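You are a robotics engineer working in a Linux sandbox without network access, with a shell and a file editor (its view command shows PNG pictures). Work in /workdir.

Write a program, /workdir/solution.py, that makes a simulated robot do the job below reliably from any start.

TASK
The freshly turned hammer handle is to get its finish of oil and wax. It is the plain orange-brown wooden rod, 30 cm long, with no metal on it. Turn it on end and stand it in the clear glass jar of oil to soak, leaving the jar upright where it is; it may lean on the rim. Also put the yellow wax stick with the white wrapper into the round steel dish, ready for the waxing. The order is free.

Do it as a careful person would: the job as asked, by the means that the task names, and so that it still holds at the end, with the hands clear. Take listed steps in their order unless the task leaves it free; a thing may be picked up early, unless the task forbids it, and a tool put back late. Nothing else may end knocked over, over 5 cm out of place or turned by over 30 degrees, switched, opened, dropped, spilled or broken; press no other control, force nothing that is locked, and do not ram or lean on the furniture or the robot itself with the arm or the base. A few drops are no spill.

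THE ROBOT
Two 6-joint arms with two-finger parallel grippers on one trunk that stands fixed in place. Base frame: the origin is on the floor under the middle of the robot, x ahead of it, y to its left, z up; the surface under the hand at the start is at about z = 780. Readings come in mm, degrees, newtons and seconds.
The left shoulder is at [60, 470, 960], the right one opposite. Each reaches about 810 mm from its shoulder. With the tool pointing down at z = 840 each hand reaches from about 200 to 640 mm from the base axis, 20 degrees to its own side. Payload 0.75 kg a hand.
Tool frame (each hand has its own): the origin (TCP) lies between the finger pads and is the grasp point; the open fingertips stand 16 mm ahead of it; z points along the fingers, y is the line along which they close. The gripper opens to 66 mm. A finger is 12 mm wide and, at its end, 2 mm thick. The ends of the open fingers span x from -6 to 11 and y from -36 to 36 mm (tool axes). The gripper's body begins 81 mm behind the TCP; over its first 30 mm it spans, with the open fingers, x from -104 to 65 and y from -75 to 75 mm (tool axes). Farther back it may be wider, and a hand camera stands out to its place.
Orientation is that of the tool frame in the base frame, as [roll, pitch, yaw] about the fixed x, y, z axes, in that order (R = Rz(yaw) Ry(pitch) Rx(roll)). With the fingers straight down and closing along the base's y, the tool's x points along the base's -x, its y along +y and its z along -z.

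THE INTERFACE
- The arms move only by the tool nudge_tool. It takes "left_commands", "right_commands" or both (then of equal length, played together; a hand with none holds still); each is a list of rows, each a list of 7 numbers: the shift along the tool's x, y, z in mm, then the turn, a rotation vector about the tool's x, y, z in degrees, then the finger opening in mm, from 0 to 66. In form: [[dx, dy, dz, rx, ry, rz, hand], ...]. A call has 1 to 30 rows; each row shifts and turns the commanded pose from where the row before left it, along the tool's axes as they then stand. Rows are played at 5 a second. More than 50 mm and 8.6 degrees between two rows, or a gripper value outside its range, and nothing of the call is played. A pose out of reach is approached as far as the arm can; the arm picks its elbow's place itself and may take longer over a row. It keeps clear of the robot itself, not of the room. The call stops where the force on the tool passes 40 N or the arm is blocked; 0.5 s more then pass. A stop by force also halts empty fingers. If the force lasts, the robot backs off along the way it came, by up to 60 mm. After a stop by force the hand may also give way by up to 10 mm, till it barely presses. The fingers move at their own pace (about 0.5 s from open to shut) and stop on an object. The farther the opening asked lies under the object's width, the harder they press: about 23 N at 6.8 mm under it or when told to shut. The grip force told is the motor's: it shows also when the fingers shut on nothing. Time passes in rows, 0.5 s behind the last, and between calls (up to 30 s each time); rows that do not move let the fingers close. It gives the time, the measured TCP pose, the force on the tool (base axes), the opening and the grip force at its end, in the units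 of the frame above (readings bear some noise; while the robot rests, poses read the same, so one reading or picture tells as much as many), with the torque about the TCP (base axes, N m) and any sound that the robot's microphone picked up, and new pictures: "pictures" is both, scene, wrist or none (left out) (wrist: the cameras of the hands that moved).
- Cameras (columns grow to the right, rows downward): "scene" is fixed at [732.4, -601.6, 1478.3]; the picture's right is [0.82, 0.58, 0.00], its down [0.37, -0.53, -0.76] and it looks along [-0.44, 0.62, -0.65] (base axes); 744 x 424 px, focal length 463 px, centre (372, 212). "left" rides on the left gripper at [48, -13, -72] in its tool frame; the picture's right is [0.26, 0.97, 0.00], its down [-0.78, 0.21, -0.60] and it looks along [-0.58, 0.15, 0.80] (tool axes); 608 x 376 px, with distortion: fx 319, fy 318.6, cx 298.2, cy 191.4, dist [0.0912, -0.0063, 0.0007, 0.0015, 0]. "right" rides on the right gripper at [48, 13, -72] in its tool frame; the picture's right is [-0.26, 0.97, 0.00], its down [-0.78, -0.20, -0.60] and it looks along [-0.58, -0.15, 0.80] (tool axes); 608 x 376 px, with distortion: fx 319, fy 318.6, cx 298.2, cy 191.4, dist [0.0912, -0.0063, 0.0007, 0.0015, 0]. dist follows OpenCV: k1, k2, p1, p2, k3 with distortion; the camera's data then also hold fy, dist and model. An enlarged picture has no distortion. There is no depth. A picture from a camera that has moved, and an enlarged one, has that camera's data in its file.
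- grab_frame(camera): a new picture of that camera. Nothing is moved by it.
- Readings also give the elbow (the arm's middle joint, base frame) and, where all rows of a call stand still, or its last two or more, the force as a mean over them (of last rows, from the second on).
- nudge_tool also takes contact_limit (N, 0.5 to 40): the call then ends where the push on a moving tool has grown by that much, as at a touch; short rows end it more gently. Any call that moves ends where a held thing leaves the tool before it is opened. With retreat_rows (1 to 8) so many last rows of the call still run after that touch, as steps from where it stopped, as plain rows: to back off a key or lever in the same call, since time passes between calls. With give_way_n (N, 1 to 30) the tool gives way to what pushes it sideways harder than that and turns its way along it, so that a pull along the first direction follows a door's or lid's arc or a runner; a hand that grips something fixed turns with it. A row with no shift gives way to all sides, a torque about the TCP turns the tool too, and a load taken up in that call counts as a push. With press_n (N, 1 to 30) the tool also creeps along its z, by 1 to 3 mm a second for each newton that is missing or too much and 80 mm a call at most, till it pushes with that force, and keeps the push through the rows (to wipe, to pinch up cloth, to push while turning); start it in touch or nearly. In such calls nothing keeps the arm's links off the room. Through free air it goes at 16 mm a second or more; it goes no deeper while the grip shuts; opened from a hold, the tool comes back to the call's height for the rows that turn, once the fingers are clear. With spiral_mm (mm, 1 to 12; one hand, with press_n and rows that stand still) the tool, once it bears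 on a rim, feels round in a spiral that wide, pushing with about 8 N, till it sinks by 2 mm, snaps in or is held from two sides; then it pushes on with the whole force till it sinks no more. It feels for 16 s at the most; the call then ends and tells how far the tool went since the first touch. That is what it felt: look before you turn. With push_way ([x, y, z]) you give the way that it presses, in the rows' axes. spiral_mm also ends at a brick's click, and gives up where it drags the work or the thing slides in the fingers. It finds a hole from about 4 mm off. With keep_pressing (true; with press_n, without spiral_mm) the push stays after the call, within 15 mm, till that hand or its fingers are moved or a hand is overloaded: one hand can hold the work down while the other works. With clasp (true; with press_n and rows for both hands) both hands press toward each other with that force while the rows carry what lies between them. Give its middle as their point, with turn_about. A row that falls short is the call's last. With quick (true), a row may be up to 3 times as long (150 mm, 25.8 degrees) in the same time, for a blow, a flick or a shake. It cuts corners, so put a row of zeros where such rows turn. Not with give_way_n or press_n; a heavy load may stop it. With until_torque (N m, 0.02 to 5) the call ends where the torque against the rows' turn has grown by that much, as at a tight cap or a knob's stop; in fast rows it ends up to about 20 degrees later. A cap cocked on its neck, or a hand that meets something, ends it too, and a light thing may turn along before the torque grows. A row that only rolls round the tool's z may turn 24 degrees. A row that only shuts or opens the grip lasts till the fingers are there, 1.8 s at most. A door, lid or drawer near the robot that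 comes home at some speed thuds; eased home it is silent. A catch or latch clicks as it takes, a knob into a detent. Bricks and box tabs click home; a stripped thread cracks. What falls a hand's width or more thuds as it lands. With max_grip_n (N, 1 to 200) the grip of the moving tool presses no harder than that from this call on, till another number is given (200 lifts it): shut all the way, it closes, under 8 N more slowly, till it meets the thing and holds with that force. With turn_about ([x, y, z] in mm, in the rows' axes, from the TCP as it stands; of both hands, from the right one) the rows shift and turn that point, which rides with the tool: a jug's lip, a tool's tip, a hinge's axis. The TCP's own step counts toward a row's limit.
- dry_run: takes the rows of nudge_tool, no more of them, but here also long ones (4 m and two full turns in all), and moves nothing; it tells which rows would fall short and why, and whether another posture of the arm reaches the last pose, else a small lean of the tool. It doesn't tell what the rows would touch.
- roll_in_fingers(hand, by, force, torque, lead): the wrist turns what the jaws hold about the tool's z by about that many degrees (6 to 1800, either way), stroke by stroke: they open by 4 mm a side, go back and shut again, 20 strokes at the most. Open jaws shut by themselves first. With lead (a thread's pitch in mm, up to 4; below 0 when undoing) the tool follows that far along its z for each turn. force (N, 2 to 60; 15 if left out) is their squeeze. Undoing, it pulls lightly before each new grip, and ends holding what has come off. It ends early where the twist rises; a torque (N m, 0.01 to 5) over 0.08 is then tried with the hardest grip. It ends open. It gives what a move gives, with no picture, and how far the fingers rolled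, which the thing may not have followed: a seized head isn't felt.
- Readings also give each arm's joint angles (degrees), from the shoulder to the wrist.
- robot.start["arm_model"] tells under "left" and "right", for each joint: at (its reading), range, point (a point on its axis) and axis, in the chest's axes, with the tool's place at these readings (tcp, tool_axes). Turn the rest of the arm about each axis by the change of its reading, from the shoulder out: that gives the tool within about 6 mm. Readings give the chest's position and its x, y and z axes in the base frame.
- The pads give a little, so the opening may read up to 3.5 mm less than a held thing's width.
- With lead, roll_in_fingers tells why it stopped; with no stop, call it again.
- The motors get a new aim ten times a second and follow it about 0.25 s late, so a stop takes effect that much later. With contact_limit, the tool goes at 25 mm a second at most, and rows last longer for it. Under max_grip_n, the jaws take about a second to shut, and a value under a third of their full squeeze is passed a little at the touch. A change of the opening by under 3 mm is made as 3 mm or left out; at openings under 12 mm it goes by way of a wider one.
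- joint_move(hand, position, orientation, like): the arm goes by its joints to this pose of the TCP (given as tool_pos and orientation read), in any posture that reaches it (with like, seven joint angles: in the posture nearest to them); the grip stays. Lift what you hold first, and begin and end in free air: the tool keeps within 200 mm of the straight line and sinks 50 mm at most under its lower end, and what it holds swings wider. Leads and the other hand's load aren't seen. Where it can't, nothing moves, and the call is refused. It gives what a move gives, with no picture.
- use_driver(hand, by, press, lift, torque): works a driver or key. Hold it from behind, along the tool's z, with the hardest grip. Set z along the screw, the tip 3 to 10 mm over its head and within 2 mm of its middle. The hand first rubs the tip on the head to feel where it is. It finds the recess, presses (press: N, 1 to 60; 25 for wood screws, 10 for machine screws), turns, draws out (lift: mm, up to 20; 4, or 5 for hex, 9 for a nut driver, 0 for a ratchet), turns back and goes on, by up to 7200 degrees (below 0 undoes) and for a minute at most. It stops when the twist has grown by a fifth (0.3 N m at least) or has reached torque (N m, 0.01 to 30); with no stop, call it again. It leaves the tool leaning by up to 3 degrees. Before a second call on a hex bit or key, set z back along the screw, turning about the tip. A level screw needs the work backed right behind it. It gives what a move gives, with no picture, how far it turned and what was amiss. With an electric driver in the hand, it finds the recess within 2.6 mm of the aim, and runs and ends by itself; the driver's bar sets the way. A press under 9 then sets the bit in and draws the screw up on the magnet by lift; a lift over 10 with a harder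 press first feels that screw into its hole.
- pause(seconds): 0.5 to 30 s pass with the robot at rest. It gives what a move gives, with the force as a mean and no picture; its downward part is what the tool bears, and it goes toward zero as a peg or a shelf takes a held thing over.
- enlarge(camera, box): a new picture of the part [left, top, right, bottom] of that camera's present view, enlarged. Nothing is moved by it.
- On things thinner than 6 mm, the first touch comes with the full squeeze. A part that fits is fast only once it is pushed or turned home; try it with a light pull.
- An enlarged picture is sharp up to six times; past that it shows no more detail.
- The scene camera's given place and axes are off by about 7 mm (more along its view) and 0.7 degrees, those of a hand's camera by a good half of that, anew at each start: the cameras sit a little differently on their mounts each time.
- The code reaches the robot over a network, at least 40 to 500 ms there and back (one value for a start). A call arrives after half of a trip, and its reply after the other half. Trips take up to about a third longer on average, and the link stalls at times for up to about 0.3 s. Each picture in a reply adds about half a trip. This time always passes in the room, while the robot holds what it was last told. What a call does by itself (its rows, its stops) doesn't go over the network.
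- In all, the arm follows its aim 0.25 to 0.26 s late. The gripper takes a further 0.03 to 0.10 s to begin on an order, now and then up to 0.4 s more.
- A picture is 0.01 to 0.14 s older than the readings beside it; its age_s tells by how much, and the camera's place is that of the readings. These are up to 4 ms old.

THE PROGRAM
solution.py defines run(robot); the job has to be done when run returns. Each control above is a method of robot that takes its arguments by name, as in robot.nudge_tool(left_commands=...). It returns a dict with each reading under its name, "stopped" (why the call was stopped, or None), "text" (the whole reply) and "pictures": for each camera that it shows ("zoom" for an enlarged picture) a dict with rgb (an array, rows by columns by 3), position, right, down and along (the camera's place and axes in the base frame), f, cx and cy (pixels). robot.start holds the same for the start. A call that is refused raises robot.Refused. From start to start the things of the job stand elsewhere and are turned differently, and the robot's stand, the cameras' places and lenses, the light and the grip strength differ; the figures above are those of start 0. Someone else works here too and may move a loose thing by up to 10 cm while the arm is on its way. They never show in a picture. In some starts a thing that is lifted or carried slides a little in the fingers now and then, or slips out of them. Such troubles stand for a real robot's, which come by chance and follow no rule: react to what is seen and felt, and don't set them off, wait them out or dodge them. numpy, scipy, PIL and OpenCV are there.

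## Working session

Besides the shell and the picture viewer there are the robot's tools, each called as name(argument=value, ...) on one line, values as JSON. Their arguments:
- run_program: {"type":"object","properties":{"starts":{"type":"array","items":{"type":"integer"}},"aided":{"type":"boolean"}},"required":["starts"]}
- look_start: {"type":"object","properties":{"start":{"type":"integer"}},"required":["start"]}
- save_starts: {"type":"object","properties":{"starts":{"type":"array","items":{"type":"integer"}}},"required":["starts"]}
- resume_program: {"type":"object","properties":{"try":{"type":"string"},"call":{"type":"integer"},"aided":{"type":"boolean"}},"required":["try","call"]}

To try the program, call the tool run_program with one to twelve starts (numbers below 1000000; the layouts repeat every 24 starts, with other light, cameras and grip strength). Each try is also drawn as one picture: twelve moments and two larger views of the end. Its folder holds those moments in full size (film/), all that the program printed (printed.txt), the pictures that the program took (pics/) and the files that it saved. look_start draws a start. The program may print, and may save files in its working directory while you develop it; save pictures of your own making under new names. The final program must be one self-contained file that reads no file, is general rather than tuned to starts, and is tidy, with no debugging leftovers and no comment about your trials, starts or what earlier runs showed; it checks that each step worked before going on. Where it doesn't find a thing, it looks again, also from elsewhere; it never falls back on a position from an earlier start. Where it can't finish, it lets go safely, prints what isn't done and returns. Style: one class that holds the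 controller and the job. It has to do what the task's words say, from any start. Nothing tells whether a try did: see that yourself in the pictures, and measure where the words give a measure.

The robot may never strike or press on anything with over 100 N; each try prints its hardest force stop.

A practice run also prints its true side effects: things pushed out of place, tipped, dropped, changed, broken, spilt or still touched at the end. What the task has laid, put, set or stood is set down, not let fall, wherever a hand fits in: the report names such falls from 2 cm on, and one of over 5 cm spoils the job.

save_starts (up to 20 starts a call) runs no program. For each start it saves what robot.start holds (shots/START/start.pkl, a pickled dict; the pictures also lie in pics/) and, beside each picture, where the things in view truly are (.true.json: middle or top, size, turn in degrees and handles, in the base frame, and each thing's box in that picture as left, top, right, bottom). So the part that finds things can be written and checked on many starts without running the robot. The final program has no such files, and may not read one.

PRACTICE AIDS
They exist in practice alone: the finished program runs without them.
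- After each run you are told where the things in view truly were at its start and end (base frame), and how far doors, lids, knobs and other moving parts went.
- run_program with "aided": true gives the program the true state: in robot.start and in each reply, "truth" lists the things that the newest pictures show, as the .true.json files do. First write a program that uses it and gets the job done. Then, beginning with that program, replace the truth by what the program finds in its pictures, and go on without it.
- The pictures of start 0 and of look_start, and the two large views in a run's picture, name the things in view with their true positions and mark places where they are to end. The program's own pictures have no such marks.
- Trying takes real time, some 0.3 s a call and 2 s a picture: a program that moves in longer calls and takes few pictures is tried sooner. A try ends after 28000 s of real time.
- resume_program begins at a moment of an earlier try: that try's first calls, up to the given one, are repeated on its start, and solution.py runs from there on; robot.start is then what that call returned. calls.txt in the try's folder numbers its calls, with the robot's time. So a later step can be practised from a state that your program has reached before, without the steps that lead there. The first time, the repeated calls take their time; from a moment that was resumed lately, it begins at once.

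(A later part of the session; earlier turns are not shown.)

```bash
cd /workdir; ls runs | tail -20; wc -l dev/core.py; sed -n 1,420p dev/core.py
```

```text
027_start233
027_start234
027_start235
027_start236
027_start237
027_start238
027_start239
027_start240
028_start133
028_start134
028_start135
028_start136
028_start137
028_start138
028_start139
028_start140
028_start141
028_start142
028_start143
028_start144
1441 dev/core.py
"""Put the wax stick into the steel dish and stand the hammer handle in the jar of oil.

Things are found by fitting the outlines of their shapes to the pictures. Their places are kept
in the frame of the scene camera, and every look through a hand's camera tells anew where that
hand truly is in this frame. Lengths are in mm, angles in degrees unless named otherwise; a pose
is a 4 x 4 matrix.
"""
from types import SimpleNamespace

import cv2
import numpy as np
from numpy.linalg import inv, norm
from scipy.linalg import block_diag
from scipy.spatial.transform import Rotation


# ------------------------------------------------------------------------------------ geometry

UP = np.array([0.0, 0.0, 1.0])


def unit(vector):
    return vector / norm(vector, axis=-1, keepdims=True)


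def ramp(value, zero, one):
    return np.clip((value - zero) / (one - zero), 0, 1)


def grid(*ranges):
    """Every combination of the given values, as one flat array for each range."""
    return [values.ravel().astype(float) for values in np.meshgrid(*ranges, indexing='ij')]


def turn(axes, *angles):
    """Rotation matrices for turns about the moving axes, one after the other."""
    result = np.eye(3)
    for axis, angle in zip(axes, map(np.radians, angles)):
        k, i, j = np.roll([0, 1, 2], -'XYZ'.index(axis))
        step = np.zeros(np.shape(angle) + (3, 3))
        step[..., k, k] = 1
        step[..., i, i] = step[..., j, j] = np.cos(angle)
        step[..., j, i], step[..., i, j] = np.sin(angle), -np.sin(angle)
        result = result @ step
    return result


def pose(position=(0, 0, 0), rotation=np.eye(3)):
    position = np.asarray(position, float)
    result = np.zeros(np.broadcast_shapes(position.shape[:-1], rotation.shape[:-2]) + (4, 4))
    result[..., :3, :3], result[..., :3, 3], result[..., 3, 3] = rotation, position, 1
    return result


def place(frame, points):
    """Points given in a frame, as seen from outside it."""
    return points @ np.swapaxes(frame[..., :3, :3], -1, -2) + frame[..., None, :3, 3]


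def moved(frame, shift=(0, 0, 0), spin=(0, 0, 0)):
    """A pose shifted, and turned about its own origin by a rotation vector in radians."""
    return pose(frame[:3, 3] + shift, Rotation.from_rotvec(spin).as_matrix() @ frame[:3, :3])


def offset(frame, goal):
    """The shift and the spin that move a pose onto another."""
    spin = Rotation.from_matrix(goal[:3, :3] @ frame[:3, :3].T).as_rotvec()
    return goal[:3, 3] - frame[:3, 3], spin


def disc(axis, radius, step):
    """A grid of shifts across an axis."""
    across = unit(np.cross(axis, [1, 0, 0] if abs(axis[0]) < 0.9 else [0, 1, 0]))
    a, b = grid(*[np.arange(-(radius // step), radius // step + 1) * step] * 2)
    return (np.outer(a, across) + np.outer(b, np.cross(axis, across)))[np.hypot(a, b) <= radius]


def rings(*profile):
    """Points on a body that is round about z, from (height, radius) pairs."""
    angle = np.linspace(0, 2 * np.pi, 48, endpoint=False)
    return np.vstack([np.c_[radius * np.cos(angle), radius * np.sin(angle), np.full(48, height)]
                      for height, radius in profile])


def bar(start, end, width, height):
    """Points on a bar along x with rounded edges."""
    corners = np.transpose(grid((start + 2, end - 2), (2 - width / 2, width / 2 - 2),
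                                (2 - height / 2, height / 2 - 2)))
    ball = 2 * unit(np.delete(np.transpose(grid(*[(-1, 0, 1)] * 3)), 13, 0))
    return (corners[:, None] + ball).reshape(-1, 3)


# ---------------------------------------------------------------------------------- the things

TABLE = 780.0
ORANGE, YELLOW, WHITE, GREY, DARKER, BLACK, OIL = range(7)

# A shape is a list of convex parts, each with the feature by which it stands out.
HANDLE_PROFILE = [[(-150, 9), (-146, 14.5), (-120, 17), (-80, 15.6), (-50, 14.2)],
                  [(-50, 14.2), (0, 11.8)], [(0, 11.8), (35, 11.9)], [(35, 11.9), (60, 12.8)],
                  [(60, 12.8), (80, 15.6), (90, 15.8)], [(90, 11.9), (148, 11.9), (150, 10)]]
SHAPES = {
    'handle': [(ORANGE, rings(*part)[:, [2, 0, 1]]) for part in HANDLE_PROFILE],
    'wax': [(WHITE, bar(-50.3, -1.5, 25.2, 22)), (YELLOW, bar(-1.5, 50, 25.2, 21.4))],
    'jar': [(OIL, rings((10, 34), (52, 34))), (DARKER, rings((2, 37), (95, 37), (110, 34.5)))],
    'dish': [(GREY, rings((44.5, 54.6), (45, 54.6))), (DARKER, rings((0, 45.5), (45, 54.6)))],
}
# The share of a shape's outline that has to be borne out by edges in the picture.
PROOF = {'handle': 0.7, 'wax': 0.6, 'jar': 0.5, 'dish': 0.42}
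# Vessels have their origin on the table; sticks have it in their middle, with x along them.
VESSELS = {
    'jar': SimpleNamespace(height=110, floor=4, base=36, rim=34),
    'dish': SimpleNamespace(height=45, floor=5, base=44.5, rim=53.5),
}
STICKS = {
    'wax': SimpleNamespace(vessel='dish', half=50, radius=15, rest=11, balance=0,
                           grips=(-20, -10, 0, 10, 20), opening=44),
    'handle': SimpleNamespace(vessel='jar', half=150, radius=16, rest=16.3, balance=-16,
                              grips=(-45, -30, -15, 0, 15, 30), opening=58),
}

# How far a pose may be from its guess: three shifts and three turns, in its own axes.
ON_TABLE = np.array([20, 20, 1, 0.7, 0.7, 10])
IN_VESSEL = np.array([6, 6, 6, 8, 8, 8])
IN_PICTURE = np.array([15, 15, 15, 8, 8, 8])
IN_HAND = {'wax': np.array([15, 12, 12, 8, 12, 6]), 'handle': np.array([25, 15, 15, 0.3, 10, 6])}
HAND_PLAY = np.array([10, 10, 10, 3, 3, 3])

# ----------------------------------------------------------------------------------- the robot

SIDE = {'left': 1.0, 'right': -1.0}
OTHER = {'left': 'right', 'right': 'left'}
SHOULDER = np.array([60.0, 470.0, 0.0])
UPPER_ARM, FOREARM, HAND, ELBOW_BEND = 305.9, 300.0, 199.8, 11.31
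SAG = 2.2       # by about this much the shoulder stays under its command
JOINT_RANGE = np.array([[-175, -104, 2, -175, -105, -175], [175, 70, 178, 175, 126, 175]])
STAND_FRONT, STAND_TOP = 176.0, 833.0
SIGHT = unit(np.array([-0.37, 0, 0.93]))       # the free line of sight between the fingers
WIDE, EMPTY = 66.0, 15.0        # finger openings: the widest, and too narrow to hold a stick
PRESSING = 12.0     # an upward force, in N, that is more than the joints' friction

# The gripper as balls (x, y, z, radius) in the tool frame; a finger's y counts from its pad.
FINGER_BALLS = np.array([[2.5, 1, 11, 5], [3, 3, -3, 8], [5, 5, -20, 13], [7, 11, -40, 18],
                         [8, 14, -62, 22]])
BODY_BALLS = np.array([[x, y, -92, 21] for x in (-2, 22) for y in (-57, -28, 0, 28, 57)]
                      + [[55, -13, -82, 16], [55, 13, -82, 16], [-82, 0, -108, 33],
                         [-42, 0, -108, 27], [0, 0, -125, 38], [0, 0, -165, 38]])
LINK_BALLS = np.linspace(0, 1, 6)[:, None]

# A plan is taken if it costs less than EASY, and is carried on while it costs less than HARD.
EASY, HARD = 12.0, 45.0
TRIES = 8       # for each stick
OVER_SPOT = (55, 25)        # the heights from which a stick is laid on the table


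class FinishingJob:
    """The controller and the job. A step that fails raises RuntimeError and is tried anew."""

    def __init__(self, robot):
        self.robot = robot
        self.dice = np.random.default_rng(0)
        self.things = {}        # pose by name
        self.doubt = {}         # how far a thing may be from that pose
        self.done = set()       # sticks that were seen in their vessels
        self.dropped = set()    # sticks that slipped from a height and were not taken up again
        self.load = None        # what is held, by which hand, and its pose in that hand
        self.tries = dict.fromkeys(STICKS, 0)
        self.overview = None    # a whole picture of the scene with the hands out of the way
        self.arms = {hand: SimpleNamespace(shift=np.zeros(3), twist=np.eye(3), located=False,
                                           usual=(np.zeros(3), np.eye(3)), opening=WIDE,
                                           way_out=None) for hand in SIDE}
        self.note(robot.start)
        pictures = robot.start['pictures']
        self.size = {camera: pictures[camera]['rgb'].shape[1::-1] for camera in pictures}
        self.wood = {camera: self.wood_hue(pictures[camera]['rgb']) for camera in pictures}
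        self.lens = {camera: self.optics(pictures[camera]) for camera in pictures}
        for hand, arm in self.arms.items():
            arm.shoulder = robot.start['chest position'] + SHOULDER * [1, SIDE[hand], 1]
            arm.mount = inv(arm.reading) @ self.lens[hand].pose

    # --------------------------------------------------------------------------------- the job

    def run(self):
        for hand in SIDE:
            self.calibrate(hand)
        for _ in range(4 * TRIES):
            if self.attempt(self.advance):
                break
        else:
            self.attempt(self.give_up)
        for name, stick in STICKS.items():
            if name not in self.done:
                print(f'Not done: the {name} is not seen in the {stick.vessel}.')
            elif name in self.dropped:
                print(f'Not done as asked: the {name} fell into the {stick.vessel}.')
            else:
                print(f'Done: the {name} is in the {stick.vessel}.')

    def advance(self):
        """Take the job one move further, from whatever state; true when nothing is left."""
        if not self.load:
            self.survey()
            left = [name for name in STICKS if name not in self.done and self.tries[name] < TRIES]
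            if not left:
                return True
            self.tries[left[0]] += 1
            for name in (STICKS[left[0]].vessel, left[0]):
                if name not in self.things:
                    self.tries[left[0]] += 2
                    raise RuntimeError(f'the {name} is nowhere to be seen')
            self.pick(left[0])
        elif self.load.tries > 3:
            self.put_aside()
        if self.load:
            self.put()
        return False

    def attempt(self, step, *arguments):
        try:
            return step(*arguments)
        except (RuntimeError, self.robot.Refused) as setback:
            print(f'Setback: {setback}')
        try:
            self.back_out()
        except (RuntimeError, self.robot.Refused) as setback:
            print(f'Setback while backing out: {setback}')
        return False

    def pick(self, name):
        hand, grasp, flip = self.choose_grasp(name)
        arm, stages = self.arms[hand], self.approach(grasp)
        self.park(OTHER[hand])
        self.set_fingers(hand, STICKS[name].opening)
        self.arrive(hand, self.things[name] @ stages[0], flip, lift=5)
        if self.refresh():
            raise RuntimeError('something was moved')
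        arm.way_out = self.things[name] @ stages[0]
        for stage, tolerance in ((stages[0], 5), (stages[1], 2.5)):
            self.glide(hand, self.things[name] @ stage, tolerance)
            if not self.look({name: 16 + self.doubt[name]}, [hand], landmarks=True):
                raise RuntimeError(f'the {name} is not where it was')
        if self.strain(hand, self.things[name] @ stages[1:], name)[0][flip] > HARD:
            raise RuntimeError(f'this way to the {name} is too tight')
        self.glide(hand, self.things[name] @ grasp, 2.5, gentle=True, headroom=0)
        self.set_fingers(hand, 0)
        if not EMPTY < arm.gap < 36:
            self.set_fingers(hand, STICKS[name].opening)
            raise RuntimeError(f'the fingers missed the {name}')
        held = self.centred(inv(self.tool(hand)) @ self.things[name])
        self.load = SimpleNamespace(name=name, hand=hand, held=held, tries=0)
        self.dropped.discard(name)
        self.clear_footprint(name)
        arm.way_out = self.things[name] @ stages[-1]
        self.back_out()

    @staticmethod
    def centred(held):
        """The nearest pose of a stick that lies flat between the fingers."""
        along, across = unit(held[:3, 0] * [1, 0, 1]), np.array([0, np.sign(held[1, 1]), 0])
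        return pose(held[:3, 3] * [1, 0, 1], np.c_[along, across, np.cross(along, across)])

    def put(self):
        """Set the load down in its vessel or, if that is out of reach, where the other hand can."""
        name, hand = self.load.name, self.load.hand
        self.load.tries += 1
        self.refresh()
        if STICKS[name].vessel not in self.things:
            self.find(STICKS[name].vessel)
        berths = self.berths(name)
        cost = self.carry_cost(hand, self.load.held, self.arms[hand].joints, name, berths)
        if cost.min() > EASY:
            relay, *spot = self.choose_spot(onward=True)
            if relay < min(cost.min(), HARD):
                return self.lay_down(*spot)
        if cost.min() > HARD:
            raise RuntimeError(f'the {hand} hand cannot bring the {name} any further')
        flip, index = np.unravel_index(cost.argmin(), cost.shape)
        self.insert(self.descent(self.load.held, berths)[index], flip)

    def insert(self, stages, flip):
        """Bring the load over its vessel, line it up by sight and lower it in."""
        name, hand = self.load.name, self.load.hand
        vessel, watcher = STICKS[name].vessel, OTHER[hand]
        cameras, planned = ['scene', watcher], self.things[vessel]

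        def check_vessel():
            if norm(offset(planned, self.things[vessel])[0]) > 25:
                raise RuntimeError(f'the {vessel} was moved')

        self.watch(watcher, vessel, stages, flip)
        if not self.look({vessel: 18}, cameras):
            self.find(vessel)
            check_vessel()
            self.watch(watcher, vessel, stages, flip)
        self.arrive(hand, stages[0], flip, lift=0.7)
        for stage, slack, rise, headroom in ((0, 60, 30, 45), (1, 24, 70, 15)):
            for _ in range(4):
                self.arms[hand].way_out = moved(self.tool(hand), UP * rise)
                if not self.look({name: slack, vessel: 18}, cameras + [hand] * (name == 'wax')):
                    self.seek_load_and_vessel()
                    raise RuntimeError(f'the {name} or the {vessel} was not where expected')
                check_vessel()
                stages, foot = self.nearest_berth()
                ends = np.array([foot, foot / 3])
                miss = place(stages[stage] @ self.load.held, ends) - place(self.things[name], ends)
                if norm(miss[:, :2], axis=1).max() < 5:
                    break
                self.glide(hand, stages[stage], 2, foot, gentle=stage > 0, headroom=headroom)
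            else:
                raise RuntimeError(f'the {name} would not line up with the {vessel}')
            if stage == 0:
                self.glide(hand, stages[1], 3, foot, gentle=True)
        self.set_down(stages[2], foot)
        self.done.add(name)

    def lay_down(self, spot, foot, flip):
        name, hand = self.load.name, self.load.hand
        goal = SimpleNamespace(poses=spot, heights=OVER_SPOT, retreat=0)
        stages = self.descent(self.load.held, goal)
        self.park(OTHER[hand])
        self.arrive(hand, stages[0], flip)
        self.arms[hand].way_out = stages[0]
        self.set_down(stages[2], foot)
        self.things.pop(name)

    def set_down(self, goal, foot):
        """Lower the load until it is felt to rest, let go and draw the hand away."""
        name, hand = self.load.name, self.load.hand

        def height():
            return (place(self.things[name], foot) - place(goal @ self.load.held, foot))[0, 2]

        while height() > 55:
            self.glide(hand, moved(goal, UP * (height() - 28)), 3, foot, gentle=True)
        self.sink(hand, height())
        if height() > 15:
            raise RuntimeError(f'the {name} caught on something on its way down')
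        self.let_go()

    def let_go(self):
        """Open the fingers and take them off the load: upward, or backward from one that stands."""
        name, hand = self.load.name, self.load.hand
        standing = abs(self.things[name][2, 0]) > 0.9
        self.load = None
        self.set_fingers(hand, STICKS[name].opening)
        tool = self.tool(hand)
        self.arms[hand].way_out = tool @ pose([0, 0, -90]) if standing else moved(tool, UP * 70)
        if standing:
            self.push(hand, UP * 12)        # takes up the arm's slack, so that it does not sink
        self.back_out()

    def back_out(self):
        """Take the hands back the way they came in between things."""
        for hand, arm in self.arms.items():
            if arm.opening < EMPTY and not (self.load and self.load.hand == hand):
                self.set_fingers(hand, STICKS['wax'].opening)
            if arm.way_out is not None:
                self.withdraw(hand, arm.way_out)
                arm.way_out = None

    def put_aside(self):
        """Set the load down safely: on a bare spot if there is a way, else where it hangs."""
        if self.load.tries < 6:
            self.load.tries += 1
            cost, *spot = self.choose_spot(onward=False)
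            if cost < HARD:
                return self.lay_down(*spot)
        name, hand = self.load.name, self.load.hand
        self.sink(hand, self.over_table(*self.load_balls(self.tool(hand))).min())
        self.let_go()
        del self.things[name]

    def give_up(self):
        if self.load:
            self.put_aside()
        self.survey()

    # -------------------------------------------------------------------------------- planning

    def choose_grasp(self, name):
        """The hand, grasp and wrist posture for the stick: straight to its vessel if possible."""
        plans = [self.plan(hand, name, self.things[name], self.berths(name)) for hand in SIDE]
        if min(plan[0] for plan in plans) > EASY:
            for hand in SIDE:
                cost, *grasp = self.plan(hand, name, self.things[name])
                plans.append((cost + EASY, *grasp))
        cost, *grasp = min(plans, key=lambda plan: plan[0])
        if cost > HARD:
            raise RuntimeError(f'no hand can get at the {name}')
        return grasp

    def choose_spot(self, onward):
        """Cost, pose, foot and wrist posture for laying the load on a bare part of the table.

        With onward, the cost of taking it from there to its vessel counts too.
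        """
        name, hand = self.load.name, self.load.hand
        spots = self.bare_spots(name)
        cost = self.carry_cost(hand, self.load.held, self.arms[hand].joints, name, spots)
        flips, cost = cost.argmin(0), cost.min(0)
        if onward:
            berths, vessel = self.berths(name), self.things[STICKS[name].vessel][:3, 3]
            taker = min(SIDE, key=lambda side: norm(self.arms[side].shoulder - vessel))
            way = norm(spots.poses[:, :3, 3] - self.arms[taker].shoulder, axis=1)
            total = np.full(len(cost), np.inf)
            for count, index in enumerate(np.argsort(cost + way / 25)[:48]):
                total[index] = cost[index] + self.plan(taker, name, spots.poses[index], berths)[0]
                if count > 10 and total.min() < EASY:
                    break
            cost = total
        index = cost.argmin()
        return cost[index], spots.poses[index], spots.feet[index], flips[index]

    def plan(self, hand, name, lying, goals=None):
        """Cost, hand, grasp and wrist posture of the best way to take a stick to some goal."""
        grasps, liking = self.grasps(name)
        stages = lying @ self.approach(grasps)
        cost, joints = self.strain(hand, stages, name, lying, alone=True)
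        # After a failure, chance has a say, so that the same mistake is not made again.
        chance = np.clip(3 * (self.tries[name] - 2), 0, 9)
```

```bash
cd /workdir; sed -n 420,900p dev/core.py
```

```text
        chance = np.clip(3 * (self.tries[name] - 2), 0, 9)
        cost = cost + liking + self.dice.random(cost.shape) * chance
        if goals:
            best = np.unravel_index(np.argsort(cost, None)[:60], cost.shape)
            onward = self.carry_cost(hand, inv(grasps[best[1]])[:, None],
                                     joints[best][:, None, -1], name, goals)
            total = cost[best] + onward.min((0, 2))
            cost = np.full_like(cost, np.inf)
            cost[best] = total
        flip, index = np.unravel_index(cost.argmin(), cost.shape)
        return cost.min(), hand, grasps[index], flip

    @staticmethod
    def grasps(name):
        """Tool poses in the frame of a lying stick, with the fingertips just off the table."""
        stick = STICKS[name]
        along, lean, tilt, side = grid(stick.grips, (-12, 0, 12), range(-50, 51, 10), (0, 180))
        rotation = turn('XYZ', lean, 180 + tilt, side)
        tips = np.transpose(grid((-2, 7.5), (-stick.opening / 2 - 2, stick.opening / 2 + 2), [16]))
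        height = 4 - stick.rest - (tips @ rotation[:, 2].T).min(0)
        position = np.c_[along, -height * np.tan(np.radians(lean)), height]
        grazing = 2 * ramp(rotation[:, 2] @ SIGHT, -0.75, -0.3)
        liking = (tilt / 45) ** 2 + (lean / 7) ** 2 + ((along - stick.balance) / 28) ** 2 + grazing
        return pose(position, rotation), liking

    @staticmethod
    def approach(grasp):
        """Two poses from which the hand's camera sees the grasp, the grasp itself and the lift."""
        up = np.cross([1, 0, 0], grasp[..., :3, 1])
        up = up * np.sign(up[..., 2:])
        slant = np.degrees(np.arccos(-(up * (grasp[..., :3, :3] @ SIGHT)).sum(-1)))
        looking = grasp @ pose(rotation=turn('Y', (slant - 40).clip(0)))
        across_sight = looking[..., :3, :3] @ np.cross([0, 1, 0], SIGHT)
        stages = []
        for height in (75, 35):
            back = -(height * (up * across_sight).sum(-1) + 17.5) / across_sight[..., 0]
            shift = height * up + np.clip(back, -90, 90)[..., None] * [1, 0, 0]
            stages.append(pose(shift) @ looking)
        return np.stack(stages + [grasp, pose(55 * up) @ grasp], -3)

    def berths(self, name, fine=False):
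        """Poses for a stick in its vessel, either end down, and the point that touches down."""
        stick = STICKS[name]
        vessel, middle = VESSELS[stick.vessel], self.things[stick.vessel][:3, 3]
        headings = range(0, 360, 5 if fine else 15)
        if name == 'handle':
            end, heading, slope = grid((1, -1), headings, [90])
            under, aside, retreat, liking = 0, 0, 90, 0.5 * (end < 0)
        else:
            # The wax is longer than the dish's floor is wide: it lies aslant, up against the rim.
            end, heading, slope = grid((1, -1), headings, range(31, 50, 3) if fine else (34, 44))
            under, aside, retreat, liking = stick.rest, 27, 0, 0.7 * ramp(slope, 34, 44)
        rotation = turn('ZY', heading, end * slope)
        feet = np.c_[end * stick.half, 0 * end, np.full_like(end, -under)]
        landing = middle + UP * vessel.floor + turn('Z', heading)[..., 0] * (end * aside)[:, None]
        depth = vessel.height - vessel.floor
        return SimpleNamespace(poses=pose(landing - (rotation @ feet[..., None])[..., 0], rotation),
                               feet=feet, liking=liking, heights=(depth + 25, depth - 15),
                               retreat=retreat)

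    def nearest_berth(self):
        """The stages and the foot for putting the load in with little turning from how it hangs."""
        name, hand = self.load.name, self.load.hand
        berths = self.berths(name, fine=True)
        hanging = self.things[name][:3, :3]
        turning = Rotation.from_matrix(berths.poses[:, :3, :3] @ hanging.T).magnitude()
        near = np.argsort(turning)[:16 if name == 'handle' else 70]
        stages = self.descent(self.load.held, berths)[near]
        cost, joints = self.strain(hand, stages, name)
        travel = abs(joints[:, :, 0] - self.arms[hand].joints).sum(-1)
        cost[travel > 130] = np.inf
        total = (np.maximum(cost, EASY / 2) + travel / 30 + (np.degrees(turning[near]) / 10) ** 2
                 + berths.liking[near])
        flip, index = np.unravel_index(total.argmin(), total.shape)
        if cost[flip, index] > HARD:
            raise RuntimeError(f'this way into the {STICKS[name].vessel} is too tight')
        return stages[index], berths.feet[near[index]]

    def bare_spots(self, name):
        """Poses for a stick on parts of the table where the scene's picture shows only wood."""
        stick = STICKS[name]
        x, y, heading = grid(range(300, 561, 40), range(-280, 281, 40), range(0, 360, 30))
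        poses = pose(np.c_[x, y, np.full_like(x, TABLE + stick.rest)], turn('Z', heading))
        area = place(poses, np.transpose(grid(np.linspace(-1, 1, 21) * (stick.half + 15),
                                              np.arange(-45, 46, 15), [-stick.rest])))
        pixels = self.project(self.overview, area)[0]
        bare = self.sample(self.overview.bare[..., None], pixels, 0, 0)
        room = self.room(*self.stick_balls(name, poses), name).min(1)
        fitness = bare.mean(1) * (room > 35)
        poses = poses[fitness > min(0.98, fitness.max() - 0.01)]
        return SimpleNamespace(poses=poses, feet=np.tile(-UP * stick.rest, (len(poses), 1)),
                               liking=1.5 * ramp(poses[:, 0, 3], 380, 300), heights=OVER_SPOT,
                               retreat=0)

    def clear_footprint(self, name):
        """Mark the place from which a stick is taken as bare."""
        self.paint(self.overview.bare, 1, self.overview, SHAPES[name], self.things[name], 7)

    @staticmethod
    def descent(held, goals):
        """Tool poses over each goal, on the way in, at the goal and drawn back from it."""
        tool = goals.poses @ inv(held)
        above = [pose(UP * height) @ tool for height in goals.heights]
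        return np.stack(above + [tool, tool @ pose([0, 0, -goals.retreat])], -3)

    def carry_cost(self, hand, held, joints, name, goals):
        """What each goal costs in either wrist posture, for a hand that comes from these joints."""
        stages = self.descent(held, goals)
        cost, there = self.strain(hand, stages, name, alone=True)
        return cost + goals.liking + abs(there[..., 0, :] - joints).sum(-1) / 250

    def strain(self, hand, tools, name=None, lying=None, alone=False):
        """Cost and joint angles, in either wrist posture, for passing through a row of tool poses.

        The cost grows near the end of the reach or of a joint's range, with a straight wrist and
        close to obstacles. The named stick is the one worked on; it counts only where it lies.
        With alone, the other arm is taken to have made way.
        """
        joints, reach = self.solve(hand, tools)
        balls = self.arm_balls(hand, joints[0], STICKS[name].opening if name else WIDE)
        room = self.room(*balls, name, None if alone else OTHER[hand])
        body = np.s_[..., 2 * len(FINGER_BALLS):]
        room[body] = np.minimum(room, self.over_table(*balls) - 10)[body]
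        if lying is not None:
            beside = self.from_stick(name, lying, balls[0]) - balls[1]
            room[body] = np.minimum(room, beside + 5)[body]
        margin = np.minimum(joints - JOINT_RANGE[0], JOINT_RANGE[1] - joints).min(-1)
        cost = 0
        for value, free, limit in ((reach, 540, 588), (margin, 13, 3),
                                   (abs(joints[..., 4]), 35, 13), (room.min(-1), 28, 6)):
            share = np.maximum((value - free) / (limit - free), 0).max(-1)
            cost = cost + 3 * share ** 2 + 3 * share ** 8
        jump = abs(np.diff(joints, axis=-2)).max((-1, -2), initial=0)
        return cost + 2 * HARD * (jump > 70), joints

    def watch(self, hand, vessel, stages, flip):
        """Bring the free hand's camera to where it sees the load go in, and is not in its way."""
        arm, carrier = self.arms[hand], OTHER[hand]
        target = self.things[vessel][:3, 3] + UP * VESSELS[vessel].height
        heading, slope, distance = grid(range(0, 360, 12), (28, 38, 48, 58), (250, 310, 370, 440))
        tools, sight = self.viewpoints(hand, target, heading, slope, distance)
        cost, joints = self.strain(hand, tools[:, None], self.load.name)
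        own = self.arm_balls(hand, joints[0, :, 0], WIDE)
        there = self.solve(carrier, stages)[0][flip]
        coming = np.linspace(self.arms[carrier].joints, there[0], 7)[1:-1]
        points = target + np.vstack([disc(UP, 40, 40), np.outer((-40, 35, 70), UP)])
        eyes, scene = (tools @ arm.mount)[:, :3, 3], self.lens['scene'].pose[:3, 3]
        for angles in there[:2]:
            cost += 4 * self.hidden(eyes, points, *self.arm_balls(carrier, angles, WIDE))
        cost += (5 * self.hidden(scene, points, *own)
                 + 6 * (sight @ (stages[0] @ self.load.held)[:3, 0]) ** 4
                 + 3 * (sight @ unit(target - scene)) ** 4
                 + 40 * ramp(self.from_carrier(there, *own), 70, 10) ** 2
                 + 10 * ramp(self.from_carrier(coming, *own), 80, 20)
                 + ((distance - 280) / 130) ** 2 + ((slope - 40) / 25) ** 2
                 + abs(joints[:, :, 0] - arm.joints).sum(-1) / 300)
        if cost.min() > HARD:
            return self.park(hand)
        self.set_fingers(hand, WIDE)
        self.travel(hand, joints[np.unravel_index(cost.argmin(), cost.shape)][0])

    def viewpoints(self, hand, target, heading, slope, distance):
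        """Tool poses that put a point into the part of the picture that the fingers leave free."""
        mount = self.arms[hand].mount
        rotation = turn('ZY', heading, 115 + slope)
        sight = rotation @ mount[:3, :3] @ unit(np.array([0, -0.2, 1]))
        return pose(target - sight * distance[:, None] - rotation @ mount[:3, 3], rotation), sight

    @staticmethod
    def hidden(eye, points, balls, radii):
        """The share of the points that the balls hide from an eye."""
        rays = (points - eye[..., None, :])[..., None, :]
        balls = (balls - eye[..., None, :])[..., None, :, :]
        along = np.clip((balls * rays).sum(-1) / (rays ** 2).sum(-1), 0, 1)
        return (norm(balls - along[..., None] * rays, axis=-1) < radii).any(-1).mean(-1)

    def routes(self, hand, goal, daring):
        """Lists of joint angles that lead to the goal clear of everything, the best first."""
        arm, found = self.arms[hand], []
        for stops, count in ((0, 1), (1, 150), (2, 200)):
            share = np.sort(self.dice.random((count, stops, 1)), 1)
            detour = self.dice.normal([0, -20, 0, 0, 0, 0], [15, 12, 18, 20, 20, 25],
                                      (count, stops, 6))
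            detour *= self.dice.uniform(0, daring, (count, 1, 1))
            vias = arm.joints + share * (goal - arm.joints) + detour
            vias = np.clip(vias, JOINT_RANGE[0] + 8, JOINT_RANGE[1] - 8)
            vias[..., 2] = np.maximum(vias[..., 2], 35)
            nodes = np.concatenate([np.tile(arm.joints, (count, 1, 1)), vias,
                                    np.tile(goal, (count, 1, 1))], 1)
            share = np.linspace(0, 1, 24 - 6 * stops)[:, None]
            path = nodes[:, :-1, None] + share * np.diff(nodes, axis=1)[:, :, None]
            path = path.reshape(count, -1, 6)
            tools = self.forward(hand, path)[0]
            room = self.room_on_the_way(hand, path, tools)
            strides = np.diff(tools[..., :3, 3], axis=1, prepend=tools[:, :1, :3, 3])
            way = np.cumsum(norm(strides, axis=-1), 1)
            wanted = np.minimum(room[:, :1] + way / 5,
                                room[:, -1:].clip(15) + (way[:, -1:] - way) / 5)
            lack = (np.minimum(wanted, 40) - room).max(1).clip(0)
            cost = way[:, -1] + abs(np.diff(nodes, axis=1)).sum((1, 2)) + 60 * stops + 40 * lack
            if self.load and self.load.hand == hand:
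                # What slips from the fingers should land on the bench, and not fall far.
                cost += 2 * (tools[..., 2, 3].max(1) + (300 - tools[..., 0, 3].min(1)).clip(0))
            cost[(lack > 20) | (vias[..., 4] ** 2 < 100).any(1)] = np.inf
            if stops == 0 and lack[0] < 3:
                yield nodes[0, 1:]
            else:
                found += [(cost[i], nodes[i, 1:]) for i in np.argsort(cost)[:3] if cost[i] < np.inf]
        yield from (nodes for _, nodes in sorted(found, key=lambda route: route[0]))

    def room_on_the_way(self, hand, joints, tools):
        """How far the arm, and what it carries, stay from everything at these joint angles."""
        name = self.load.name if self.load and self.load.hand == hand else None
        balls, radii = self.arm_balls(hand, joints, self.arms[hand].gap)
        room = np.minimum(self.room(balls, radii, name, OTHER[hand]),
                          self.over_table(balls, radii) - 10).min(-1)
        if name:
            load, radius = self.load_balls(tools)
            links = slice(-2 * len(LINK_BALLS), None)
            own = norm(load[..., None, :] - balls[..., None, links, :], axis=-1) - radii[links]
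            near = [self.room(load, radius, name, OTHER[hand]), self.over_table(load, radius),
                    own.min(-1) + 15 - radius]
            if name == 'wax' and 'jar' in self.things:
                # The wax is not carried over the open oil.
                near.append(norm(load[..., :2] - self.things['jar'][:2, 3], axis=-1) - 35)
            room = np.minimum(room, np.min(near, (0, -1)))
        return room

    def room(self, balls, radii, but, other=None):
        """How far each ball is from the robot's stand, the things but one, and the other arm."""
        gaps = np.hypot((balls[..., 0] - STAND_FRONT).clip(0), (balls[..., 2] - STAND_TOP).clip(0))
        if other:
            arm = self.arms[other]
            for centre, radius in zip(*self.arm_balls(other, arm.joints, arm.gap, coarse=True)):
                gaps = np.minimum(gaps, norm(balls - centre, axis=-1) - radius)
        for name, thing in self.things.items():
            if name in VESSELS:
                vessel, away = VESSELS[name], balls - thing[:3, 3]
                wall = np.interp(away[..., 2], (0, vessel.height), (vessel.base, vessel.rim))
                gaps = np.minimum(gaps, np.hypot(norm(away[..., :2], axis=-1) - wall,
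                                                 (away[..., 2] - vessel.height).clip(0)) - 2)
            elif name != but:
                gaps = np.minimum(gaps, self.from_stick(name, thing, balls))
        return gaps - radii

    def from_carrier(self, joints, balls, radii):
        """How close a set of balls gets to the load and its arm at any of these joint angles."""
        hand = self.load.hand
        arm, sizes = self.arm_balls(hand, joints, WIDE)
        load, size = self.load_balls(self.forward(hand, joints)[0])
        sizes = np.r_[sizes, np.full(load.shape[1], size + 5)]
        gaps = norm(balls[..., None, None, :] - np.hstack([arm, load]), axis=-1) - sizes
        return (gaps.min((-1, -2)) - radii).min(-1)

    @staticmethod
    def over_table(balls, radii):
        return balls[..., 2] - radii - TABLE

    @staticmethod
    def from_stick(name, thing, points):
        stick = STICKS[name]
        local = abs((points - thing[:3, 3]) @ thing[:3, :3]) - [stick.half - 12, 0, 0]
        return norm(local.clip(0), axis=-1) - stick.radius

    def arm_balls(self, hand, joints, gap, coarse=False):
        """Centres and radii of balls that fill the fingers, the gripper and the arm's links."""
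        tool, elbow, wrist = self.forward(hand, joints)
        finger = FINGER_BALLS + [0, gap / 2, 0, 0]
        gripper = np.vstack([finger, finger * [1, -1, 1, 1], BODY_BALLS])
        if coarse:
            gripper = np.array([[0, 0, -15, 50], [-70, 0, -105, 50], [10, -40, -85, 55],
                                [10, 40, -85, 55], [0, 0, -150, 45]])
        links = [start[..., None, :] + LINK_BALLS * (end - start)[..., None, :]
                 for start, end in ((wrist, elbow), (elbow, self.arms[hand].shoulder))]
        return (np.concatenate([place(tool, gripper[:, :3])] + links, -2),
                np.r_[gripper[:, 3], np.repeat([42, 50], len(LINK_BALLS))])

    @staticmethod
    def stick_balls(name, poses):
        stick = STICKS[name]
        axis = np.outer(np.linspace(-1, 1, 11) * (stick.half - 8), [1, 0, 0])
        return place(poses, axis), stick.radius

    def load_balls(self, tools):
        return self.stick_balls(self.load.name, tools @ self.load.held)

    # ------------------------------------------------------------------------------ kinematics

    def correct(self, hand, tool):
        """Take note of where the tool truly is at the present reading."""
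        arm = self.arms[hand]
        arm.shift = tool[:3, 3] - arm.reading[:3, 3]
        arm.twist = arm.reading[:3, :3].T @ tool[:3, :3]
        arm.located = True

    def corrected(self, hand, reading):
        """Where the tool truly is when the motors read this pose."""
        arm = self.arms[hand]
        return pose(reading[..., :3, 3] + arm.shift, reading[..., :3, :3] @ arm.twist)

    def as_read(self, hand, tool):
        arm = self.arms[hand]
        return pose(tool[..., :3, 3] - arm.shift, tool[..., :3, :3] @ arm.twist.T)

    def tool(self, hand):
        return self.corrected(hand, self.arms[hand].reading)

    def forward(self, hand, joints):
        """The tool's pose, the elbow and the wrist at these joint angles."""
        arm, mirror = self.arms[hand], -SIDE[hand]
        swing, lift, bend, roll, pitch, spin = np.moveaxis(joints, -1, 0)
        elbow = arm.shoulder + UPPER_ARM * turn('ZY', mirror * swing, lift + ELBOW_BEND)[..., 2]
        forearm = turn('ZY', mirror * swing, lift + bend)
        wrist = elbow + FOREARM * forearm[..., 2]
        rotation = forearm @ turn('ZYZ', mirror * roll, pitch, mirror * spin)
        tool = self.corrected(hand, pose(wrist + HAND * rotation[..., 2], rotation))
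        return tool, elbow + arm.shift, wrist + arm.shift

    def solve(self, hand, tool):
        """Joint angles for a tool pose in both wrist postures, and the wrist's reach."""
        reading, mirror = self.as_read(hand, tool), -SIDE[hand]
        wrist = reading[..., :3, 3] - HAND * reading[..., :3, 2] - self.arms[hand].shoulder
        reach = norm(wrist, axis=-1)
        swing = np.degrees(np.arctan2(wrist[..., 1], wrist[..., 0]))
        lean, inner, outer = np.degrees(np.arccos(np.clip([
            wrist[..., 2] / reach,
            (UPPER_ARM ** 2 + reach ** 2 - FOREARM ** 2) / (2 * UPPER_ARM * reach),
            (FOREARM ** 2 + reach ** 2 - UPPER_ARM ** 2) / (2 * FOREARM * reach)], -1, 1)))
        lift, bend = lean - inner - ELBOW_BEND, inner + outer + ELBOW_BEND
        rest = np.swapaxes(turn('ZY', swing, lean + outer), -1, -2) @ reading[..., :3, :3]
        postures = []
        for sign in (1, -1):
            roll = np.degrees(np.arctan2(sign * rest[..., 1, 2], sign * rest[..., 0, 2]))
            pitch = sign * np.degrees(np.arccos(np.clip(rest[..., 2, 2], -1, 1)))
            spin = np.degrees(np.arctan2(sign * rest[..., 2, 1], -sign * rest[..., 2, 0]))
            postures.append(np.stack([mirror * swing, lift, bend, mirror * roll, pitch,
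                                      mirror * spin], -1))
        return np.array(postures), reach

    # ---------------------------------------------------------------------------------- moving

    def note(self, reply, mover=None):
        """Take over the readings of a reply, and notice when the load has left the fingers."""
        for hand, arm in self.arms.items():
            rotation = Rotation.from_euler('xyz', reply[f'{hand}_orientation'], degrees=True)
            arm.reading = pose(reply[f'{hand}_tool_pos'], rotation.as_matrix())
            arm.joints = np.delete(reply[f'{hand}_joint angles'], 2)    # the third is fixed
            arm.gap = reply[f'{hand}_finger_gap']
            arm.pressing = reply[f'{hand}_ft_force'][2] > PRESSING
            if mover is None or (hand == mover and reply['stopped']):
                arm.aim = arm.reading[:3, :3]       # the orientation that is commanded
        if self.load:
            name, hand = self.load.name, self.load.hand
            if self.arms[hand].gap < EMPTY:
                self.load = None
                if self.things.pop(name)[2, 3] > TABLE + 75:
                    self.dropped.add(name)
                raise RuntimeError(f'the {name} slipped out of the fingers')
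            self.things[name] = self.tool(hand) @ self.load.held

    def nudge(self, hand, steps):
        """Play steps, each a pose in the frame of the one before; tells if they were stopped."""
        arm = self.arms[hand]
        spins = Rotation.from_matrix(steps[:, :3, :3]).as_rotvec(degrees=True)
        rows = np.c_[steps[:, :3, 3], spins, np.full(len(steps), arm.opening)]
        reply = self.robot.nudge_tool(**{f'{hand}_commands': rows.round(3).tolist()})
        for step in steps:
            arm.aim = arm.aim @ step[:3, :3]
        self.note(reply, hand)
        return bool(reply['stopped'])

    def set_fingers(self, hand, opening):
        arm = self.arms[hand]
        if opening != arm.opening:
            arm.opening = opening
            for _ in range(3):      # a stop by force halts the fingers too
                if not self.nudge(hand, pose(np.zeros((4, 3)))):
                    break

    def push(self, hand, shift, spin=np.zeros(3), step=15.0):
        """Move the commanded pose by a shift and a spin in the base's axes."""
        count = int(np.clip(np.ceil(max(norm(shift) / step, np.degrees(norm(spin)) / 4)), 1, 29))
        start = pose(rotation=self.arms[hand].aim)
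        path = np.array([moved(start, share * shift, share * spin)
                         for share in (*np.linspace(0, 1, count + 1), 1)])
        return self.nudge(hand, inv(path[:-1]) @ path[1:])

    def glide(self, hand, goal, tolerance, foot=None, gentle=False, headroom=15):
        """Move in a straight line, and make up for the joints' give until the readings agree.

        What counts is the tool's origin or, if given, a point of the load; it may stay above the
        goal by the headroom. A hand that comes down on something eases off and stays there.
        """
        point = np.zeros(3) if foot is None else place(self.load.held, foot)[0]
        stops, before = 0, np.zeros(3)
        for attempt in range(8):
            tool = self.tool(hand)
            miss, spin = (place(goal, point) - place(tool, point))[0], offset(tool, goal)[1]
            if -headroom < miss[2] < min(headroom, 8):
                miss[2] = 0
            askew = np.degrees(norm(spin)) > (1.5 if attempt == 0 else max(2.5, tolerance))
            if attempt > 0 and self.arms[hand].pressing:
                self.push(hand, UP * 7)
                break
            if stops > 1 or attempt == 7 or (norm(miss) < tolerance and not askew):
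                break
            # An arm that has overshot would swing back as far, so it gets half the correction.
            overshot, before = miss @ before < -0.5 * before @ before, miss
            turned = (place(moved(tool, spin=spin * askew), point) - place(tool, point))[0]
            stops += self.push(hand, miss / (1 + overshot) - turned, spin * askew,
                               step=7 if gentle else 15)
        if norm(miss) > tolerance + 6:
            raise RuntimeError(f'the {hand} hand stays {norm(miss):.0f} mm short of its goal')

    def withdraw(self, hand, goal):
        """Move in a straight line into free air, where going a little too far does no harm."""
        way = offset(self.tool(hand), goal)[0]
        for _ in range(4):
            shift, spin = offset(self.tool(hand), goal)
            if shift @ way <= 15 * norm(way):
                return
            self.push(hand, shift, spin)

    def sink(self, hand, height):
        """Go down by about this much, until the hand no longer follows; then ease off.

        The force readings are mostly the joints' friction, so they cannot tell of a light touch.
        """
        lag, moving = 0, False
        while height > -25 and lag < 32:
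            stride, before = np.clip(height - 8, 7, 20), self.tool(hand)[2, 3]
            self.push(hand, -UP * stride, step=4)
            sunk = before - self.tool(hand)[2, 3]
            height, lag = height - sunk, lag + stride - sunk
            if moving and sunk < 0.35 * stride:
                break
            if sunk > 0.7 * stride:
                lag, moving = 0, True
        self.push(hand, UP * min(lag + 4, 16))

    def travel(self, hand, goal):
        """Go through free air by the joints."""
        arm = self.arms[hand]
        if abs(goal - arm.joints).max() < 5:
            return
        arm.located = False     # the readings are off in another way in another posture
        for attempt, daring in enumerate((1, 1, 1.4, 1.8, 1.4, 1.8)):
            for route in self.routes(hand, goal, daring):
                start = arm.joints
                for joints in route:
                    # The robot often refuses to pass a straight wrist, which rows can do.
                    by_rows = attempt > 0 or joints[4] * arm.joints[4] < 0
                    if not (self.swing(hand, joints) or (by_rows and self.follow(hand, joints))):
                        break
                else:
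                    return
                if abs(arm.joints - start).max() > 2:
                    break
        raise RuntimeError(f'the {hand} arm finds no free way')

    def swing(self, hand, joints):
        """One move by the joints; false if the robot will not make it."""
        joints = joints - [0, SAG, 0, 0, 0, 0]
        reading = self.as_read(hand, self.forward(hand, joints)[0])
        angles = Rotation.from_matrix(reading[:3, :3]).as_euler('xyz', degrees=True)
        try:
            reply = self.robot.joint_move(hand=hand, position=reading[:3, 3].tolist(),
                                          orientation=angles.tolist(),
                                          like=np.insert(joints, 2, 0).tolist())
        except self.robot.Refused:
            return False
        self.arms[hand].aim = reading[:3, :3]
        self.note(reply, hand)
        if reply['stopped']:
            raise RuntimeError(f'the {hand} arm was stopped: {reply["stopped"]}')
        return True

    def follow(self, hand, joints):
        """The same move by the joints, played as rows; false if the arm does not get there."""
        arm = self.arms[hand]
        count = int(abs(joints - arm.joints) @ [2, 2, 1.5, 1, 1, 1] / 6.5) + 1
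```

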